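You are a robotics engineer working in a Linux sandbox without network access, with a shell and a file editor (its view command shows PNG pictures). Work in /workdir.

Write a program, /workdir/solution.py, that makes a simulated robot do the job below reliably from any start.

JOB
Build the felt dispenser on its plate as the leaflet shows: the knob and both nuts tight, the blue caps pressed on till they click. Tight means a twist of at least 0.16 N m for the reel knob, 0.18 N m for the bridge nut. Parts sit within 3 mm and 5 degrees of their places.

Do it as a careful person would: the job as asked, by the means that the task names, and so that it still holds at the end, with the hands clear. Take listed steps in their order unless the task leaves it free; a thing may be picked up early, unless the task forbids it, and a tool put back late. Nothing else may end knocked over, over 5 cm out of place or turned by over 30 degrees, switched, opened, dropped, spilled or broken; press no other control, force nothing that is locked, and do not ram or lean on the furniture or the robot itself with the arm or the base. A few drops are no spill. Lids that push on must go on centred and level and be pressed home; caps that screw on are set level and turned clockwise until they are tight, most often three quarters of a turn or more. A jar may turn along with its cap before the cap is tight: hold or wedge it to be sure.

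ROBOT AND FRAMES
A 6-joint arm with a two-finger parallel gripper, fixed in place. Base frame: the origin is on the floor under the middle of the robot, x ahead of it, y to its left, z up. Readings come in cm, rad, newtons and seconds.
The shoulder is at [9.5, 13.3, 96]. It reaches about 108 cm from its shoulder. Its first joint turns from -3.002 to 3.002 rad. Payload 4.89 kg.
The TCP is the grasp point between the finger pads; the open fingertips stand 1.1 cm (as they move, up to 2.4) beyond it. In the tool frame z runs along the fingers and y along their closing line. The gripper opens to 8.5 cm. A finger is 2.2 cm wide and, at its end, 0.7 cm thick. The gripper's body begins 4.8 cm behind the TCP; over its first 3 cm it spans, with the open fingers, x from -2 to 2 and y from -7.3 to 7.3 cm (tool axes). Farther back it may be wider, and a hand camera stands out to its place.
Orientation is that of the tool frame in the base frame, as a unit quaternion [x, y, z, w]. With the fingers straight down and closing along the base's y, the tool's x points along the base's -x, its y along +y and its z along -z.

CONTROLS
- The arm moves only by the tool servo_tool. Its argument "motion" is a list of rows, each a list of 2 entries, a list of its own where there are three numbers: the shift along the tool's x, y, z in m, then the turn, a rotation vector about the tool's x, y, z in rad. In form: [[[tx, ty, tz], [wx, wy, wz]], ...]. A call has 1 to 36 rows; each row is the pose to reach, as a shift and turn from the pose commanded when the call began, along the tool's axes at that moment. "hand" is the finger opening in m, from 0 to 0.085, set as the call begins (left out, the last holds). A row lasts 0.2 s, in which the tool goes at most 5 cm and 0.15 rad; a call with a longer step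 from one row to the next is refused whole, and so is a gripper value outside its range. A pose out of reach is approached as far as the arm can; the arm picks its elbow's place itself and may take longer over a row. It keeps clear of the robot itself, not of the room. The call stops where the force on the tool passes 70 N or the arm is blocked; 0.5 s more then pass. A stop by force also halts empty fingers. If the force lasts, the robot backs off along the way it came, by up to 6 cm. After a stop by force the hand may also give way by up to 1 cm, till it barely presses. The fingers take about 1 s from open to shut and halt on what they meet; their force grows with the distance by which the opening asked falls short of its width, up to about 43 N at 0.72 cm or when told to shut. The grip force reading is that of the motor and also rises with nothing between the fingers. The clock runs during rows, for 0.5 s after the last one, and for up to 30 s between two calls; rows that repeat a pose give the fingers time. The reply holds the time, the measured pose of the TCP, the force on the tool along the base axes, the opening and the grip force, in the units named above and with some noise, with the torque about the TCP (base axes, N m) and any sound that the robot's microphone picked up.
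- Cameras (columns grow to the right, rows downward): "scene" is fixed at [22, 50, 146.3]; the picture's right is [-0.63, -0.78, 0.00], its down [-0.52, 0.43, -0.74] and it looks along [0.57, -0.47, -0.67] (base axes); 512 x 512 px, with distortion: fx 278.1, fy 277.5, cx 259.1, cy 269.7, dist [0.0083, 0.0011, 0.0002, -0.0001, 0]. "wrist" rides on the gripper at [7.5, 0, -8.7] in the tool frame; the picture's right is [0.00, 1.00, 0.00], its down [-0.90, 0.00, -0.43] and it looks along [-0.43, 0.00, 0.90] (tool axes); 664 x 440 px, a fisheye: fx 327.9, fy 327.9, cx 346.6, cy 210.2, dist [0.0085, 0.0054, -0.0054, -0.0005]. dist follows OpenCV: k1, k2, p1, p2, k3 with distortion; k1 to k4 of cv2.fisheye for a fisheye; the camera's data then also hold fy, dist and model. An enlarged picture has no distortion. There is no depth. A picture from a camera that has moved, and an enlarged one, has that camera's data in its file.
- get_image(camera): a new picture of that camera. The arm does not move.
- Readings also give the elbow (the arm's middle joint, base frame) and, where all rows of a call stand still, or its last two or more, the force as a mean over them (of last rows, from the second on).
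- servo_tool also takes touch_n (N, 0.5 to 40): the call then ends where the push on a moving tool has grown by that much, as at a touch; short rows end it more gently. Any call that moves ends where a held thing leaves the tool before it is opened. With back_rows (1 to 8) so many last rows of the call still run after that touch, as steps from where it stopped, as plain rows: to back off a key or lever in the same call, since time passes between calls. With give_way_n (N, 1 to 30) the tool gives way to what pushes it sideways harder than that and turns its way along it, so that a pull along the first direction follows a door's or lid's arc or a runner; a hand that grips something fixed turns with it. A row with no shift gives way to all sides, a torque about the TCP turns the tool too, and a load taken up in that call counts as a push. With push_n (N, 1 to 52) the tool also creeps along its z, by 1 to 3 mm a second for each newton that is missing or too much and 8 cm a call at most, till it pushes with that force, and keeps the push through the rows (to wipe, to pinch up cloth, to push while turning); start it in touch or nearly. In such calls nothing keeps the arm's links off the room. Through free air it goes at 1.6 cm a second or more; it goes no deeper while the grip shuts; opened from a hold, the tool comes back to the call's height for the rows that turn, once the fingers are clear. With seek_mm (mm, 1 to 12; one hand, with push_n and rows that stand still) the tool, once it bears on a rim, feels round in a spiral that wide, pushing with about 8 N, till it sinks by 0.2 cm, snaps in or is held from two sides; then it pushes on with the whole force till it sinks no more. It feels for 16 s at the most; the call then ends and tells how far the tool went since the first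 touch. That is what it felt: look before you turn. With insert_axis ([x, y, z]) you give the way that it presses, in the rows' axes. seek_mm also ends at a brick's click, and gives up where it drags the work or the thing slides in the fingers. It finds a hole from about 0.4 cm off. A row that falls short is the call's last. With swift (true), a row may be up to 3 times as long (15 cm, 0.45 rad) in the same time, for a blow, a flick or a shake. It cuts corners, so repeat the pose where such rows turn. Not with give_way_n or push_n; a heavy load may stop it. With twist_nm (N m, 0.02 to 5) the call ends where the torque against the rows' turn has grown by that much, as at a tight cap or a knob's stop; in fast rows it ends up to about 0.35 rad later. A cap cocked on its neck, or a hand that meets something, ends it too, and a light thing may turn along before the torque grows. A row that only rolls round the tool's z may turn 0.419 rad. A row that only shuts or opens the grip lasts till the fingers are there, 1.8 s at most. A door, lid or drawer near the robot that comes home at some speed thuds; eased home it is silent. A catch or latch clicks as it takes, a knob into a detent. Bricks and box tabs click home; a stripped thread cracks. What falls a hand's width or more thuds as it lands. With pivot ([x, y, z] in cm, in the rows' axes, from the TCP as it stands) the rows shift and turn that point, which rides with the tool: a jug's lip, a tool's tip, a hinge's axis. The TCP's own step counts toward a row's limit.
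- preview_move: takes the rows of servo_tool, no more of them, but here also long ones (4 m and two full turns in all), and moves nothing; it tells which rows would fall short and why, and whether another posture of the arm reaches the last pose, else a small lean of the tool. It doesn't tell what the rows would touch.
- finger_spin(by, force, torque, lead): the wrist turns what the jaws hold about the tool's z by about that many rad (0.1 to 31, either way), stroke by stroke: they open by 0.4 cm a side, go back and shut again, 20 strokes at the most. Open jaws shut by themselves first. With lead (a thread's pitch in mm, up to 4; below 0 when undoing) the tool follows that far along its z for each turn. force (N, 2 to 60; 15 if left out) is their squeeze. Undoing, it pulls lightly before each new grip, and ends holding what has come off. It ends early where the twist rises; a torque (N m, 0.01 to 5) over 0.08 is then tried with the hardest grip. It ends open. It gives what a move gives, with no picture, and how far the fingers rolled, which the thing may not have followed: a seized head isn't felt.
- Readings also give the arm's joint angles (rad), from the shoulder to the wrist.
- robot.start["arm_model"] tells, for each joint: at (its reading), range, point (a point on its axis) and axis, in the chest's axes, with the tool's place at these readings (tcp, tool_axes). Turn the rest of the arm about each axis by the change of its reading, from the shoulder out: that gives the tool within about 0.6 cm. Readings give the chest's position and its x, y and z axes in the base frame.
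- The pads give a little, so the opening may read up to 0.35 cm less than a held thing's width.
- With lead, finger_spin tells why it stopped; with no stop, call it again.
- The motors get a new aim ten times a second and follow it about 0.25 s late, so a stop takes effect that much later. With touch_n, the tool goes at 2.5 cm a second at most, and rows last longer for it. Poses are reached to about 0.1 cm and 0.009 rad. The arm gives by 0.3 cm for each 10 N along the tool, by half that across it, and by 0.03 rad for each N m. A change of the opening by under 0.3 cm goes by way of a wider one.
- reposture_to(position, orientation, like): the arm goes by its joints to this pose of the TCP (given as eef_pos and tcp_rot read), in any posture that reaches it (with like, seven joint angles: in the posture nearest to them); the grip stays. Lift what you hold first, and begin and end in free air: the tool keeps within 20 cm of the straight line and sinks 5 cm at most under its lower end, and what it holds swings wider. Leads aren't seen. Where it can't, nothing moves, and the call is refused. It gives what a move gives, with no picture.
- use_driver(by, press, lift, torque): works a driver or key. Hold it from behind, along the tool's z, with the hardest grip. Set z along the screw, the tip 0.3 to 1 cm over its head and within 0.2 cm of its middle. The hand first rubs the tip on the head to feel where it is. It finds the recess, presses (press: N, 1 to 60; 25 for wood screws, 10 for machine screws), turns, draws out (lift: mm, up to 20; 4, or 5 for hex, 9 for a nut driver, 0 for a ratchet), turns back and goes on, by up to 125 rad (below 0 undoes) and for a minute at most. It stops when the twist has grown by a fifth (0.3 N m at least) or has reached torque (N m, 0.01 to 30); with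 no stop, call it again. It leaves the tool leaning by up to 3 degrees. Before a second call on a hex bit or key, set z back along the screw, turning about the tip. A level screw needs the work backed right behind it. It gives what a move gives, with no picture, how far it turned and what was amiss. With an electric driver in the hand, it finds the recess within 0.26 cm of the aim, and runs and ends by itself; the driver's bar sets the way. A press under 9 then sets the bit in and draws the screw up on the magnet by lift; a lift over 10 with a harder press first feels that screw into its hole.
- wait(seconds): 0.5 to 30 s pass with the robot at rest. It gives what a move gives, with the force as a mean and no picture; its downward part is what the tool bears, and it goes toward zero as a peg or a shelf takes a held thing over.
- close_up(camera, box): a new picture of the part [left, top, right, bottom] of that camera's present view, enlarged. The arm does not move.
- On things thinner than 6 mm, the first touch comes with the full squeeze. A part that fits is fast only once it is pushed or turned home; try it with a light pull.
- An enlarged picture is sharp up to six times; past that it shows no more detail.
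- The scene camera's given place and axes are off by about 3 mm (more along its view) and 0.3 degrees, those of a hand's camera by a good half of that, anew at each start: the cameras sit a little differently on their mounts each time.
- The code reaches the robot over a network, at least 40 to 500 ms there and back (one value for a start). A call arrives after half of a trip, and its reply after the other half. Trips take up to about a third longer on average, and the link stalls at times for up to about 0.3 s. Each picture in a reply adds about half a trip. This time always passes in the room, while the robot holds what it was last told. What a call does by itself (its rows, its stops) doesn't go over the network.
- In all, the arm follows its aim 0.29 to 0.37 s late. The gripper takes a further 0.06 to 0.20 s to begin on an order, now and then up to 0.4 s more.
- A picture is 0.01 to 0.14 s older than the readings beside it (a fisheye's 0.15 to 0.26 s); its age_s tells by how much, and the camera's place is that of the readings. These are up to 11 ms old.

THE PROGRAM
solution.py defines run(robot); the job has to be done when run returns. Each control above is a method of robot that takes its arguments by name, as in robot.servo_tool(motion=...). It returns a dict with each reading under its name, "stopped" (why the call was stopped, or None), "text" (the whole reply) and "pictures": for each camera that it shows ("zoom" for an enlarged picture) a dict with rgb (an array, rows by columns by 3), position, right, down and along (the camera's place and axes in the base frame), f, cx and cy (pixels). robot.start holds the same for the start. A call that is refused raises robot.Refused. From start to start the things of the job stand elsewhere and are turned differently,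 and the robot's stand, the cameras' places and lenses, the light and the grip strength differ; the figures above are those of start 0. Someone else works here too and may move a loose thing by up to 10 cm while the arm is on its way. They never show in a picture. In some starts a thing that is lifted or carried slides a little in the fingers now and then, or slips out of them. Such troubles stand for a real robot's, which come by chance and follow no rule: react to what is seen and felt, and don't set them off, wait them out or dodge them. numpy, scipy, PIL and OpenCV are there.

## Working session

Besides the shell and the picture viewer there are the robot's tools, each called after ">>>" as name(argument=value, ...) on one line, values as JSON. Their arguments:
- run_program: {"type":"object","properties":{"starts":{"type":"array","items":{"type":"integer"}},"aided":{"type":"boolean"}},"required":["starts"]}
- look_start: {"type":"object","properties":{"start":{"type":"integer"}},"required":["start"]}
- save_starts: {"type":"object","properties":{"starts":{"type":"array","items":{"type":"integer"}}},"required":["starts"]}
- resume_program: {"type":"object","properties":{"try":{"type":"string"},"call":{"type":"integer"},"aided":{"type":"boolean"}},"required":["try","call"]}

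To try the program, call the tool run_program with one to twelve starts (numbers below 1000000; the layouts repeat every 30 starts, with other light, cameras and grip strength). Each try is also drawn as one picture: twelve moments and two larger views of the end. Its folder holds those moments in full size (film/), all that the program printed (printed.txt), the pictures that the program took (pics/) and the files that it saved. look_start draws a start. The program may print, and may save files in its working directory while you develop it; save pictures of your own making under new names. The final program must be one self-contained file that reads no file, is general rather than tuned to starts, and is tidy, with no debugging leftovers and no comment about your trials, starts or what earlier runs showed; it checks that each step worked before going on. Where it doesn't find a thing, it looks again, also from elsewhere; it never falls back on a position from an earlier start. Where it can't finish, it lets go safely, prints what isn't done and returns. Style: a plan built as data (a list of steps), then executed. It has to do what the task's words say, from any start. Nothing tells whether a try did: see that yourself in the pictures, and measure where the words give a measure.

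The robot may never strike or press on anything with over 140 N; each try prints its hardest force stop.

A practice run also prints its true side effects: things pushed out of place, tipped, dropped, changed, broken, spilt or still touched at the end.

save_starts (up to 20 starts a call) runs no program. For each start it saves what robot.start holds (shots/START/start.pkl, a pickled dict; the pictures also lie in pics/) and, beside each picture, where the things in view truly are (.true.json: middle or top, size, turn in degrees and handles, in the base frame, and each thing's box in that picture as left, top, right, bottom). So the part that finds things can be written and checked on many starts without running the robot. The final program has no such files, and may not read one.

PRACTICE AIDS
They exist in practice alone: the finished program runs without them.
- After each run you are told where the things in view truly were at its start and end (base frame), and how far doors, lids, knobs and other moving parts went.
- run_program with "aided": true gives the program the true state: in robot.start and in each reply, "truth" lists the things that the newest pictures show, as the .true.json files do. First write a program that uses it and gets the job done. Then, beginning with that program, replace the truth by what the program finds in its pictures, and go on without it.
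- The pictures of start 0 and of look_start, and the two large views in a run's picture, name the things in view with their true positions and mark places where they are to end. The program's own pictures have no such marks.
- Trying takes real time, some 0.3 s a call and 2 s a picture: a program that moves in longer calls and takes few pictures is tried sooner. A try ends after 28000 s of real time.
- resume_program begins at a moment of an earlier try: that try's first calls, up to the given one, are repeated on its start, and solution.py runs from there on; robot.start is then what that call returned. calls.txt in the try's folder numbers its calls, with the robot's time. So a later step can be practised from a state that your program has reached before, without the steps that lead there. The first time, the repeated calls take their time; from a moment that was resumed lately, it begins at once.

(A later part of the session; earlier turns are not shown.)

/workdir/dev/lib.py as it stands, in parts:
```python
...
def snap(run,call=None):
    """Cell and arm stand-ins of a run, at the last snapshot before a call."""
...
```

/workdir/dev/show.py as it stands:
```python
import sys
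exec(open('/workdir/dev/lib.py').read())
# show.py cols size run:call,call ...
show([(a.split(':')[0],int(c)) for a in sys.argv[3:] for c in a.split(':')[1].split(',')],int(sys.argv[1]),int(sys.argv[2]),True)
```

View /workdir/pics/a.png

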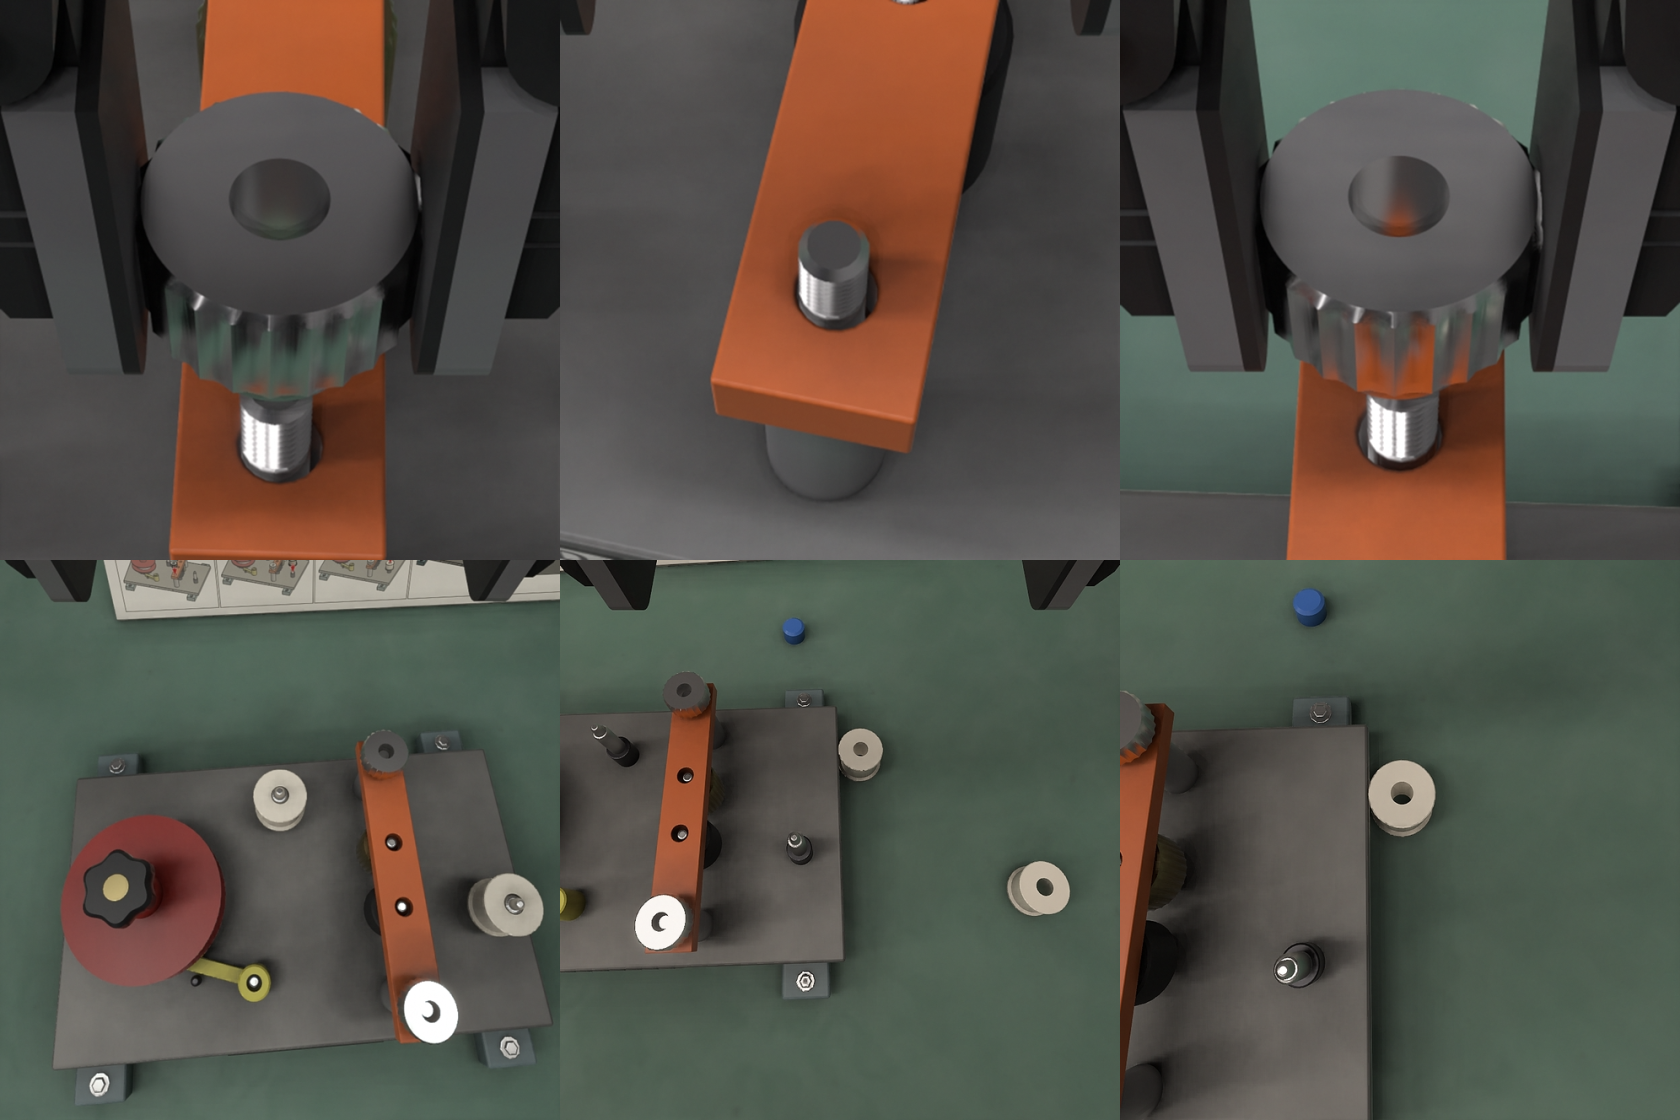

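```bash
cd /workdir
cat > solution.py <<'EOF'
import numpy as np
def run(robot):
    def show(tag,r):
        t=[(x['centre'],x.get('size'),x.get('yaw')) for x in r.get('truth',{}).get('things',[]) if 'nut' in x['name']] if isinstance(r.get('truth'),dict) else [x for x in (r.get('truth') or []) if 'nut' in x['name']]
        print(tag,r.get('eef_pos'),r.get('opening'),r.get('stopped'),t)
    def look(): show('look',robot.close_up(camera='wrist',box=[270,120,420,270]))
    look()
    r=robot.finger_spin(by=2.9,torque=.25,lead=1.25,force=15); print(r['text']); look()
    r=robot.finger_spin(by=2.6,torque=.25,lead=1.25,force=15); print(r['text']); look()
    r=robot.finger_spin(by=2.6,torque=.25,lead=1.25,force=15); print(r['text']); look()
EOF
```

```text
(no output)
```

>>> resume_program(try="014_start34", call=233, aided=true)

```text
start 34: the program ran to its end; ended at 725 s after 7 calls; force stops 0; side effects: none; picture: runs/015_start34/film.png
truly, at the start (base frame, cm): ratchet wheel middle [76.0, 37.9, 75.0], turned 112.0 degrees; pawl middle [49.4, 34.3, 75.4], turned 60.0 degrees; reel flange middle [67.7, 26.1, 75.3], turned 2.0 degrees; reel flange middle [63.2, 41.9, 75.3], turned -94.0 degrees; felt reel middle [49.9, 24.5, 75.1], turned 140.0 degrees; guide roller middle [76.1, -8.0, 75.5], turned 110.0 degrees; spacer middle [63.9, -24.5, 76.5], turned -65.0 degrees; guide roller middle [53.7, -14.0, 75.5], turned 95.0 degrees; spacer middle [60.5, -15.5, 76.5], turned -161.0 degrees; knurled roller middle [66.5, -18.3, 75.5], turned 44.0 degrees; pinch roller middle [48.2, -16.5, 75.5], turned -58.0 degrees; bridge bar middle [80.5, -15.7, 74.6], turned 90.0 degrees; reel knob middle [69.3, 2.8, 75.5], turned 152.0 degrees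; axle cap middle [77.8, -33.2, 74.8], turned -49.0 degrees; bridge nut middle [63.0, -31.2, 75.0], turned -128.0 degrees; axle cap middle [68.3, -32.3, 74.8], turned -9.0 degrees
truly, at the end (base frame, cm): ratchet wheel middle [59.0, 13.5, 78.0], turned 84.0 degrees; pawl middle [54.9, 9.7, 78.4], turned 73.0 degrees; reel flange middle [59.0, 13.5, 80.3], turned -18.0 degrees; reel flange middle [59.0, 13.5, 82.8], turned -121.0 degrees; felt reel middle [59.0, 13.4, 80.4], turned 95.0 degrees; guide roller middle [76.1, -8.0, 75.5], turned 110.0 degrees; spacer middle [63.9, -24.5, 76.5], turned -65.0 degrees; guide roller middle [53.7, -14.0, 75.5], turned 95.0 degrees; spacer middle [60.5, -15.5, 76.5], turned -161.0 degrees; pinch roller middle [57.4, -0.5, 80.4], turned -36.0 degrees; bridge bar middle [80.5, -15.7, 74.6], turned 90.0 degrees; axle cap middle [77.8, -33.2, 74.8], turned -49.0 degrees; bridge nut middle [63.0, -31.2, 75.0], turned -128.0 degrees; axle cap middle [68.3, -32.3, 74.8], turned -9.0 degrees; leaflet middle [93.5, 9.6, 87.3], turned -87.0 degrees
look None None None [{'name': 'bridge nut', 'centre': [63.0, -31.2, 75.0], 'size': [2.6, 2.6, 2.0], 'yaw': -128.0, 'tilt': 0, 'foot_top_z': [74.0, 76.0]}]
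time: 718.3
eef_pos: [54.96, -7.33, 85.31]
tcp_rot: [-0.31, 0.951, -0.013, 0.01]
wrist_force: [-0.6, -0.4, -0.7]
mean force: [-0.07, -0.02, -0.07]
ft_torque: [-0.02, -0.01, 0.01]
opening: 0.0
gripper_force: 24.9
joint angles: [-0.421, 0.23, 0.0, 2.143, 2.405, 1.576, -1.051]
elbow: [15.07, -3.2, 137.27]
chest position: [-0.01, -0.0, 96.02]
chest axes: [[1.0, 0.0, 0.0], [0.0, 1.0, 0.0], [0.0, 0.0, 1.0]]
fingers rolled: 0.0
strokes: 0
stopped: the jaws are shut, and hold nothing
look None None None [{'name': 'bridge nut', 'centre': [63.0, -31.2, 75.0], 'size': [2.6, 2.6, 2.0], 'yaw': -128.0, 'tilt': 0, 'foot_top_z': [74.0, 76.0]}]
time: 721.4
eef_pos: [54.96, -7.33, 85.31]
tcp_rot: [-0.31, 0.951, -0.013, 0.01]
wrist_force: [0.1, -0.2, -1.1]
mean force: [0.03, 0.0, -0.15]
ft_torque: [-0.01, 0.01, -0.01]
opening: 0.0
gripper_force: 24.6
joint angles: [-0.421, 0.23, 0.0, 2.143, 2.405, 1.576, -1.051]
elbow: [15.07, -3.2, 137.27]
chest position: [-0.01, -0.0, 96.02]
chest axes: [[1.0, 0.0, 0.0], [0.0, 1.0, 0.0], [0.0, 0.0, 1.0]]
fingers rolled: 0.0
strokes: 0
stopped: the jaws are shut, and hold nothing
look None None None [{'name': 'bridge nut', 'centre': [63.0, -31.2, 75.0], 'size': [2.6, 2.6, 2.0], 'yaw': -128.0, 'tilt': 0, 'foot_top_z': [74.0, 76.0]}]
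time: 724.6
eef_pos: [54.96, -7.33, 85.31]
tcp_rot: [-0.31, 0.951, -0.013, 0.01]
wrist_force: [0.3, 0.2, 0.0]
mean force: [-0.01, -0.08, 0.09]
ft_torque: [-0.01, 0.01, -0.02]
opening: 0.0
gripper_force: 25.4
joint angles: [-0.421, 0.23, 0.0, 2.143, 2.405, 1.576, -1.051]
elbow: [15.07, -3.2, 137.27]
chest position: [-0.01, -0.0, 96.02]
chest axes: [[1.0, 0.0, 0.0], [0.0, 1.0, 0.0], [0.0, 0.0, 1.0]]
fingers rolled: 0.0
strokes: 0
stopped: the jaws are shut, and hold nothing
look None None None [{'name': 'bridge nut', 'centre': [63.0, -31.2, 75.0], 'size': [2.6, 2.6, 2.0], 'yaw': -128.0, 'tilt': 0, 'foot_top_z': [74.0, 76.0]}]
```

```bash
cd /workdir; python3 -c "
import pickle
s=pickle.load(open('shots/0/start.pkl','rb')); print(s['arm_model']['range'], s['arm_model']['at']); print(s['text'][:900])"; grep -n 'held\|aside\|closed' runs/014_start34/dbg.txt | sed -n '11,16p'; grep -A12 'grip pawl' runs/014_start30/dbg.txt | head -9
```

```text
[[-2.96706, 2.96706], [-1.65806, 1.95477], [0.0, 0.0], [0.03491, 2.86234], [-1.15192, 4.76475], [-2.96706, 2.96706], [-3.05433, 3.05433]] [-0.25709, -0.04747, 0.0, 1.76802, 1.72124, 1.57045, -0.25726]
time: 0.0
eef_pos: [54.63, 1.1, 108.4]
tcp_rot: [0.0, 1.0, 0.0, 0.0]
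wrist_force: [0.0, 0.3, -0.5]
ft_torque: [0.04, 0.02, 0.01]
opening: 8.52
gripper_force: 0.0
joint angles: [-0.257, -0.047, 0.0, 1.768, 1.721, 1.571, -0.257]
elbow: [4.07, 1.05, 138.48]
chest position: [0.01, -0.0, 96.0]
chest axes: [[1.0, 0.0004, 0.0], [-0.0004, 1.0, 0.0], [0.0, 0.0, 1.0]]
52:[109 216s]  closed 3.51 30.4 [0.08 0.03 3.51] [ 1.  -0.5  0.2]
53:[111 220s]    held [-0.01  0.01 -0.03] [ 0.2 -1.1 -0.5] 0.95 3.51
54:[111 220s]  aside [-21.    6.   -0.1]
57:[121 241s]  closed 3.22 30.4 [0.05 0.03 3.58] [ 0.3 -0.1  0.2]
58:[123 244s]    held [-0.02  0.03 -0.04] [-0.2 -0.8  2.3] 0.91 3.21
69:[137 440s]  closed 3.02 31.3 [-0.02 -0.02  3.41] [-1.1 -0.5  0.7]
[48 84s] grip pawl [-23.6  16.3] 0.49 [3.79 0.   0.   0.   1.2 ]
[50 90s]  near [-0.01  0.02] 0.98
[54 98s]  closed 1.76 43.2 [ 0.04 -0.07  3.52] [ 0.  -1.1  0.4]
[56 105s]    held [-0.04 -0.01  0.04] [-0.2  0.5 -3.2] 0.95 1.76
[57 107s]  hover 0.37 0.19 [ 0.    0.05 -0.02]
[58 110s]  down [-0.05  0.03 -0.05] [ 1.  -5.1  2.7] False
[58 110s]  done True [-0.05  0.03 -0.05]
[61 113s]  check [0.03 0.02 0.02] -3.2 1.0
[61 113s] --- step 2
```

```bash
cd /workdir && wc -l src/*.py dev/*.py && cat dev/mk.sh dev/dbg.py
```

```text
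   14 src/00_head.py
  171 src/10_vision.py
  122 src/20_plate.py
  258 src/30_parts.py
  102 src/40_hand.py
  161 src/50_arm.py
  158 src/60_cell.py
  401 src/70_job.py
   46 dev/ba.py
   42 dev/base.py
   18 dev/c1.py
   21 dev/c2.py
   10 dev/c3.py
   22 dev/col.py
   48 dev/dbg.py
   33 dev/det.py
   12 dev/g1.py
   15 dev/g2.py
   14 dev/k1.py
   34 dev/k2.py
   26 dev/k3.py
   12 dev/k4.py
   42 dev/lib.py
   13 dev/mont.py
   36 dev/pg.py
   26 dev/rep.py
    4 dev/show.py
   32 dev/t1.py
   27 dev/tri.py
 1920 total
#!/bin/bash
cat /workdir/src/*.py "$@" > /workdir/solution.py
python3 -m py_compile /workdir/solution.py


import pickle as _pk, time as _tm, traceback as _tb
_KEPT=[]; _LOG=open('dbg.txt','w'); _R=[None,0,0]; _SN={}
def DBG(*a): print(f'[{_R[1]} {_R[2]:.0f}s]',*a,file=_LOG,flush=True)
def KEEP(*a): _KEPT.append((_R[1],)+a)
def TEXT(r):
    skip=('time','eef_pos','tcp_rot','wrist_force','opening','gripper_force','joint angles','elbow','joints allow','chest','mean force','ft_torque','stopped')
    return ((r['stopped'] or '').replace('; the commanded pose now lies on the row\'s line, as far along as the tool got','')+''.join(' | '+l for l in r['text'].split('\n') if l and not l.startswith(skip)))
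def _plain(x):
    if isinstance(x,Pose): return ('Pose',x.p,x.R)
    if isinstance(x,Kind): return ('Kind',x.name)
    if isinstance(x,Sighting): return ('Sighting',[_plain(y) for y in x])
    if isinstance(x,(BenchMap,Reach)): return (type(x).__name__,_plain(x.__dict__))
    if isinstance(x,dict): return {k:_plain(v) for k,v in x.items()}
    if isinstance(x,list): return [_plain(v) for v in x]
    return x
def _back(x):
    if isinstance(x,tuple) and x and isinstance(x[0],str):
        if x[0]=='Pose': return Pose(*x[1:])
        if x[0]=='Kind': return [k for k in KINDS if k.name==x[1]][0]
        if x[0]=='Sighting': return Sighting(*_back(x[1]))
        if x[0] in('BenchMap','Reach'):
            o=object.__new__(globals()[x[0]]); o.__dict__.update(_back(x[1])); return o
    if isinstance(x,dict): return {k:_back(v) for k,v in x.items()}
    if isinstance(x,list): return [_back(v) for v in x]
    return x
def SNAP(b):
    c={k:v for k,v in b.cell.__dict__.items() if k!='arm'}
    a={k:v for k,v in b.arm.__dict__.items() if k in('lens','reach','mount','offset','twist')}
    _SN[_R[1]]=(_plain(c),_plain(a)); DBG('--- step',len(b.cell.built))
class _Spy:
    def __init__(s,r): s._r=r; s.start=r.start; s.Refused=r.Refused
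    def __getattr__(s,n):
        f=getattr(s._r,n)
        def g(**k):
            r=f(**k); _R[1]+=1; _R[2]=r.get('time',_R[2])
            t=TEXT(r) if n=='servo_tool' else ''
            if n=='servo_tool' and t and 'changed by as much' not in t and 'push_n' not in k: DBG('      ~',{a:b for a,b in k.items() if a!='motion'},t)
            return r
        return g
_run=run
def run(robot):
    t=_tm.process_time(); w=_tm.time()
    try: _run(_Spy(robot))
    except Exception: DBG(_tb.format_exc())
    finally:
        DBG('cpu',round(_tm.process_time()-t),'wall',round(_tm.time()-w)); _pk.dump(_KEPT,open('kept.pkl','wb')); _pk.dump(_SN,open('snap.pkl','wb'))
```

```bash
cd /workdir && cat src/70_job.py
```

```text
# --------------------------------------------------------------------------
# The plan, and the work
# --------------------------------------------------------------------------

# place: on the plate; seat: height of the part's foot there; entry: height at which it meets
# its post; turn: its direction on the plate; finish: what makes it fast.
Step = namedtuple("Step", "panel kind place seat entry turn finish torque", defaults=(None, None, None))


def onto(panel, kind, post, seat, **more):
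    return Step(panel, kind, POSTS[post].at, seat, more.pop("entry", POSTS[post].height), **more)


PLAN = [
    onto(2, RATCHET, "spindle", 0.0),
    onto(3, PAWL, "pawl pin", 0.0, turn=np.radians(162.8)),
    onto(4, FLANGE, "spindle", 2.0),
    onto(5, FELT, "spindle", 2.3),
    onto(6, FLANGE, "spindle", 4.6),
    onto(7, KNOB, "spindle", 7.2, finish="screw", torque=0.26),
    onto(8, PINCH, "front axle", 1.9),
    onto(8, KNURLED, "rear axle", 1.9),
    onto(9, SPACER, "rear stud", 0.0),
    onto(9, SPACER, "front stud", 0.0),
    Step(10, BAR, (5.5, 0.0), 5.0, POSTS["rear stud"].height, turn=np.pi / 2),
    onto(11, NUT, "rear stud", 6.2, finish="screw", torque=0.28),
    onto(11, NUT, "front stud", 6.2, finish="screw", torque=0.28),
    onto(12, GUIDE, "rear guide axle", 1.9),
    onto(12, GUIDE, "right guide axle", 1.9),
    onto(13, CAP, "rear guide axle", 5.0, finish="press"),
    onto(13, CAP, "right guide axle", 5.0, finish="press"),
]

WRIST_RANGE = 2.6
FINGER_GAP = 1.2
THREAD_PITCH_MM = 1.25
SEATED = 0.15


class Lost(Exception):
    """The part has left the fingers."""


# heading, pitch: of the tool; along, rise: of the pads from their usual place; gap: how much wider
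# than the part the fingers stand.
Grip = namedtuple("Grip", "heading pitch along rise gap", defaults=(0.0, 0.0, 0.0, FINGER_GAP))


def grip_pose(thing, grip):
    """The tool's pose for taking hold of an upright part."""
    kind = thing.kind
    pad = thing.pose.p + rot_z(grip.heading) @ [grip.along, 0, kind.tips + grip.rise + 0.6 + 0.6 * abs(grip.pitch)]
    return backed(tool_pose(pad, grip.heading, grip.pitch), tip_reach(kind.width) - 0.6)


def backed(pose, distance):
    """The tool's pose, drawn back along the fingers."""
    return pose.nudged([0, 0, -distance, 0, 0, 0])


def standoff(kind):
    return kind.height - kind.tips + 3.5


def fit_to_install(step, grip):
    """Whether a part held so can go straight to its place."""
    return not grip.pitch and abs(grip.along) <= 3 and not (step.finish and (grip.along or grip.rise))


def grip_choices(step):
    """Ways to take a part, with their costs, the plainest first."""
    kind = step.kind
    alongs = (0, -1.5, 1.5, -3, 3, -5.5, 5.5) if kind is BAR else (0, -0.5, 0.5)
    rises = {0, float(np.clip(kind.height - kind.tips - 1.0, 0, 0.8))}
    choices = []
    for way in itertools.product((0, 0.12, 0.24, 0.36, 0.48, 0.6, -0.12, -0.24), alongs, rises, (FINGER_GAP, 0.7)):
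        grip = Grip(0.0, *way)
        cost = (0.2 * (not fit_to_install(step, grip)) + 0.4 * abs(grip.pitch) + 0.2 * grip.rise
                + 0.15 * abs(grip.along) / alongs[-1] + 0.3 * (FINGER_GAP - grip.gap))
        choices.append((cost, grip))
    return sorted(choices)


def in_wrist_range(pose):
    return abs(heading_of(pose) - bearing(pose.p) + 0.2) <= WRIST_RANGE + 1e-6


def finger_room(kind, gap=FINGER_GAP):
    """The boxes that the hand fills from open to shut."""
    return np.vstack([hand_boxes(kind.width)[:4], hand_boxes(kind.width + gap)])


def up(height):
    return np.array([0, 0, height], float)


class Builder:
    def __init__(self, robot):
        self.robot = robot
        self.arm = Arm(robot)
        self.cell = Cell(self.arm)
        self.held = None

    def seat_of(self, step):
        return self.cell.plate * Pose([*step.place, step.seat], rot_z(step.turn or 0.0))

    # ---- finding and taking a part

    def find(self, kind):
        """A fresh sighting of a loose part of this kind."""
        cell = self.cell
        for _ in range(3):
            known = sorted((s for s in cell.loose if s.kind is kind), key=lambda s: -s.score)
            for old in known:
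                view = cell.view_bench(old.pose([0, 0, 1]), 32, 12.5)
                seen = [s for s in cell.take_in(view) if s.kind is kind]
                if seen:
                    return min(seen, key=lambda s: np.linalg.norm(s.pose.p - old.pose.p))
            DBG("lost", kind.name)
            for at in SURVEY_STATIONS:
                if any(s.kind is kind for s in cell.take_in(cell.view_bench(cell.frame([*at, 0]), 45, 19))):
                    break
            else:
                break
        raise Unfinished(f"no {kind.name} was found")

    def placings(self, step, grip):
        """Tool poses that seat a part held so (its pose in the tool frame)."""
        seat = self.seat_of(step)
        if step.turn is None:
            turns = np.radians(np.arange(0, 360, 5))
        else:
            turns = np.arange(0, 2 * np.pi - 0.1, step.kind.period)
        poses = [seat.nudged([0, 0, 0, 0, 0, turn]) * grip.inv() for turn in turns]
        return [pose for pose in poses if in_wrist_range(pose)]

    def best_placing(self, step, grip, points):
        boxes = finger_room(step.kind)
        boxes = boxes[boxes[:, 2] > 0] if step.kind is RATCHET else boxes
        rated = [(min(clearance(pose, boxes, points), 0.5)
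                  - 0.1 * abs(wrap(heading_of(pose) - self.cell.heading)), pose)
                 for pose in self.placings(step, grip)]
        return max(rated, key=lambda r: r[0], default=(-9, None))

    def plan_grip(self, step, thing, failed):
        """The plainest grip that leaves the hand room, unlike those that have failed; or None."""
        kind, reach = thing.kind, self.arm.reach
        all_points = self.cell.obstacles(without=thing)
        points = all_points[np.hypot(*(all_points - thing.pose.p)[:, :2].T) < 25]
        if kind is BAR:
            headings = thing.pose.yaw + np.array([0, np.pi])
        else:
            headings = self.cell.heading + np.arange(72) * np.pi / 36
        best = (-9, None)
        for cost, way in grip_choices(step):
            if best[0] > 0.5 - cost:
                break
            boxes = finger_room(kind, way.gap)
            for heading in headings:
                grip = way._replace(heading=heading)
                pose = grip_pose(thing, grip)
                rating = 0.6 - cost - 0.03 * abs(wrap(heading - bearing(pose.p)))
                rating -= sum(0.6 for old in failed if old.pitch == grip.pitch and abs(wrap(old.heading - heading)) < 0.3)
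                if kind is KNOB:
                    rating += 0.04 * np.cos(6 * (heading - thing.pose.yaw)) - 0.04
                if rating < best[0] or not in_wrist_range(pose) or min(reach.spare(pose.shifted(up(z))) for z in (0, 3)) < 0:
                    continue
                room = clearance(pose, boxes, points)
                if grip.pitch and room > 0.1:
                    start = backed(pose, standoff(kind))
                    room = min([room] + [clearance(start.shifted(up(z)), boxes, points) for z in (2, 4, 6)])
                if room < 0.1:
                    continue
                rating += min(room - 0.6, 0)
                if kind is PAWL and rating > best[0] and fit_to_install(step, grip):
                    rating += self.best_placing(step, pose.inv() * thing.pose, all_points)[0] - 0.4
                if rating > best[0]:
                    best = (rating, grip)
        DBG("grip", kind.name, self.cell.frame.inv()(thing.pose.p)[:2].round(1), round(best[0], 2), best[1] and np.round(best[1], 2))
        return best[1]

    def take(self, thing, grip):
        """Takes hold of a part and draws it clear; False if that did not work."""
        arm, cell, kind = self.arm, self.cell, thing.kind
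        cell.travel(arm.reach.limited(backed(grip_pose(thing, grip), standoff(kind))), opening=kind.width + grip.gap)
        view = arm.close_view(thing.pose(up(kind.height / 2)), kind.radius + 1.2)
        pose, share = fit_part([view], kind, thing.pose, upright_freedom(kind, 0.3),
                               hidden=hand_solids(arm.tcp, arm.opening))
        DBG(" near", (pose.p - thing.pose.p)[:2].round(2), round(share, 2))
        if share < 0.5:
            return False
        grip = grip._replace(heading=grip.heading + wrap(pose.yaw - thing.pose.yaw) * (kind is BAR))
        goal = grip_pose(Sighting(kind, pose, share), grip)
        if arm.move(backed(goal, standoff(kind) - 2.5), goal, step=0.5, rest=1, touch_n=10)["stopped"]:
            DBG(" touched", (arm.tcp.p - goal.p).round(2))
            arm.move(backed(goal, standoff(kind)))
            return False
        arm.home_in(goal, 0.08, 2)
        arm.set_fingers(0)
        held = arm.tcp.inv() * pose
        DBG(" closed", arm.opening, arm.reply["gripper_force"], held.p.round(2), arm.force)
        if abs(arm.opening - kind.width) > 0.3:
            arm.set_fingers(kind.width + grip.gap)
            arm.move(backed(goal, standoff(kind)))
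            return False
        held.p[1] = 0
        cell.loose = [other for other in cell.loose if other is not thing]
        self.held = (kind, held)
        if grip.pitch:
            arm.move(backed(goal, standoff(kind)), rest=0)
            self.check_hold()
        return True

    def carry(self, goal):
        self.cell.travel(goal, self.held)
        self.check_hold()

    def check_hold(self):
        if self.arm.opening < self.held[0].width - 0.6:
            DBG(" LOST at", self.cell.frame.inv()(self.arm.tcp.p).round(1), self.arm.opening, TEXT(self.arm.reply))
            self.held = None
            raise Lost

    def look_at_held(self):
        """Measures how the part sits in the hand; False if it cannot be made out."""
        arm, (kind, held) = self.arm, self.held
        view = arm.close_view((arm.tcp * held)(up(kind.height / 2)), min(kind.radius, 4.5) + 1.2)
        hidden = hand_solids(arm.tcp, arm.opening + 0.1)
        freedom = [0.3, 0.3, 0.3, 0.05, 0.05, 0.3 * (kind.period > 0)]
        pose, share = fit_part([view], kind, arm.tcp * held, freedom, hidden=hidden)
        if share < 0.8:
            pads = Pose(up(tip_reach(kind.width) - 0.6))
            for x, z, turn in itertools.product((0, -0.4, 0.4), (0, -0.5, 0.5), (0, -0.12, 0.12)):
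                start = arm.tcp * pads.nudged([x, 0, z, 0, turn, 0]) * pads.inv() * held
                other, met = fit_part([view], kind, start, freedom, hidden=hidden)
                if met > share + 0.03:
                    pose, share = other, met
        seen = arm.tcp.inv() * pose
        DBG("   held", (seen.p - held.p).round(2), np.degrees(Rotation.from_matrix(seen.R @ held.R.T).as_rotvec()).round(1), round(share, 2), arm.opening)
        KEEP("held", kind.name, held.p, held.R, arm.opening, arm.mount.p, arm.mount.R)
        if share < 0.55:
            return False
        self.held = (kind, seen)
        return True

    # ---- putting it down or in its place

    def let_go(self):
        arm, kind = self.arm, self.held[0]
        arm.set_fingers(kind.width + FINGER_GAP)
        self.held = None
        arm.move(arm.tcp.shifted(up(standoff(kind))))

    def set_aside(self):
        """Stands the held part on a free spot of the bench, well within reach."""
        arm, cell, (kind, held) = self.arm, self.cell, self.held
        now = arm.tcp * held
        points = cell.obstacles()
        tree = cKDTree(points[:, :2])
        spots = cell.bench.points[::4, ::4].reshape(-1, 3) * [1, 1, 0] + up(cell.level)
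        room = np.minimum(tree.query(spots[:, :2])[0], [cell.bench.depth_inside(p) - 2 for p in spots])
        away = np.hypot(*(spots - arm.reach.base)[:, :2].T)
        rating = (np.minimum(room - kind.radius, 4) - 0.05 * np.linalg.norm(spots - now.p, axis=1)
                  - 9 * ((away < 42) | (away > 84)))
        for spot in spots[np.argsort(-rating)[:60]]:
            turn = bearing(spot) - bearing(now.p)
            pose = Pose(spot, rot_z(now.yaw + turn))
            goal = pose * held.inv()
            if clearance(goal, finger_room(kind), points) > 1.0:
                break
        DBG(" aside", cell.frame.inv()(spot).round(1))
        self.carry(goal.shifted(up(1.5)))
        arm.move(goal.shifted(up(-1.0)), step=0.3, rest=0, touch_n=4)
        self.let_go()
        cell.loose.append(Sighting(kind, pose, 2.0))

    def fetch(self, step):
        failed = []
        for _ in range(8):
            thing = self.find(step.kind)
            grip = self.plan_grip(step, thing, failed)
            if grip is None:
                break
            if not self.take(thing, grip):
                failed.append(grip)
            elif fit_to_install(step, grip):
                return
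            else:
                self.set_aside()
        raise Unfinished(f"the {step.kind.name} could not be picked up")

    def aim(self, step, near):
        """The tool's pose, close to `near`, that seats the part as it is held."""
        held, seat = self.held[1], self.seat_of(step)
        part = near * held
        turn = wrap(part.yaw - seat.yaw, step.kind.period) if step.turn is not None else 0.0
        if part.tilt > 0.012:
            return Pose(seat.p, rot_z(part.yaw - turn)) * held.inv()
        goal = Pose(near.p, rot_z(-turn) @ near.R)
        return goal.shifted(seat.p - (goal * held).p)

    def lower(self, step, goal):
        """Lowers the part over its post, feeling for the way where it is caught; gives how high it stays."""
        arm = self.arm
        arm.move(goal.shifted(up(-0.15)), step=0.35, rest=0, touch_n=10)
        DBG(" down", (arm.tcp.p - goal.p).round(2), arm.force, bool(arm.reply["stopped"]))
        for spiral in (2, 3, 4):
            self.check_hold()
            if arm.tcp.p[2] - goal.p[2] < SEATED:
                break
            arm.follow([arm.tcp] * 10, push_n=10, seek_mm=spiral)
            DBG(" seek", (arm.tcp.p - goal.p).round(2), arm.force, TEXT(arm.reply))
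            if arm.tcp.p[2] - goal.p[2] > SEATED:
                arm.move(goal.shifted(up(-0.15)), step=0.35, rest=0, touch_n=14)
                DBG(" down", (arm.tcp.p - goal.p).round(2), arm.force, bool(arm.reply["stopped"]))
        return arm.tcp.p[2] - goal.p[2]

    def screw(self, step, goal):
        """Starts a part on its thread and turns it down until it is tight."""
        arm = self.arm
        arm.move(goal, step=0.25, rest=0, touch_n=6)
        DBG(" touch", (arm.tcp.p - goal.p).round(2), arm.force)
        self.check_hold()
        for _ in range(5):
            arm.note(self.robot.finger_spin(by=30, torque=step.torque, lead=THREAD_PITCH_MM, force=15))
            DBG(" spin", (arm.tcp.p - goal.p).round(2), arm.opening, TEXT(arm.reply))
            if arm.reply["stopped"]:
                return "torque" in arm.reply["stopped"]
        return False

    def press(self):
        """Pushes on the held cap, ever harder, until it clicks."""
        arm = self.arm
        for force in (20, 30, 42):
            if "snap" in arm.heard:
                break
            arm.follow([arm.tcp] * 8, push_n=force)
            DBG(" press", arm.force, TEXT(arm.reply))
        return "snap" in arm.heard

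    def install(self, step):
        """Puts the held part in its place; False if it had to be laid down again."""
        arm, cell = self.arm, self.cell
        rating, goal = self.best_placing(step, self.held[1], cell.obstacles())
        entry = step.entry - step.seat
        self.carry(goal.shifted(up(entry + 1.0)))
        if not self.look_at_held() or (goal * self.held[1]).tilt > (0.02 if step.finish else 0.06):
            self.set_aside()
            return False
        goal = self.aim(step, goal)
        arm.heard = ""
        arm.move(goal.shifted(up(entry + 0.4)), rest=1)
        arm.home_in(goal.shifted(up(entry + 0.4)), 0.07, 2)
        DBG(" hover", round(rating, 2), round(heading_of(goal) - cell.heading, 2), (arm.tcp.p - goal.p - up(entry + 0.4)).round(2))
        if step.finish == "screw":
            done = self.screw(step, goal)
        else:
            done = self.lower(step, goal) < 2 * SEATED
            done = done and (step.finish != "press" or self.press())
        DBG(" done", done, (arm.tcp.p - goal.p).round(2))
        self.let_go()
        return True

    def inspect(self, step):
        arm, kind, seat = self.arm, step.kind, self.seat_of(step)
        view = arm.close_view(seat(up(kind.height / 2)), min(kind.radius, 5) + 1.2)
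        hidden = hand_solids(arm.tcp, arm.opening)
        best = (0, seat)
        for rise in np.arange(0, step.entry - step.seat + 0.3, 0.4):
            for turn in np.arange(0, kind.period, 0.26) if kind is KNOB else (0,):
                pose, share = fit_part([view], kind, seat.nudged([0, 0, rise, 0, 0, turn]),
                                       [0.04, 0.04, 0.3, 0, 0, 0.3 * (kind.period > 0)], hidden=hidden)
                if share > best[0] and abs(pose.p[2] - seat.p[2] - rise) < 0.5:
                    best = (share, pose)
            if best[0] > 0.8:
                break
        share, pose = best
        DBG(" check", (seat.inv() * pose).p.round(2), round(np.degrees(pose.yaw - seat.yaw), 1), round(share, 2))

    def carry_out(self, step):
        for _ in range(6):
            try:
                self.fetch(step)
                if self.install(step):
                    self.inspect(step)
                    self.cell.built.append(Sighting(step.kind, self.seat_of(step), 1.0))
                    return
            except Lost:
                self.arm.set_fingers(8.5)
                point = self.arm.tcp.p * [1, 1, 0] + up(self.cell.level)
                self.cell.take_in(self.cell.view_bench(point, 40, 18))
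        raise Unfinished(f"the {step.kind.name} could not be put in its place")


def run(robot):
    builder = Builder(robot)
    builder.cell.explore()
    for step in PLAN:
        SNAP(builder)
        builder.carry_out(step)
    builder.arm.move(builder.arm.tcp.shifted(up(10)))
```

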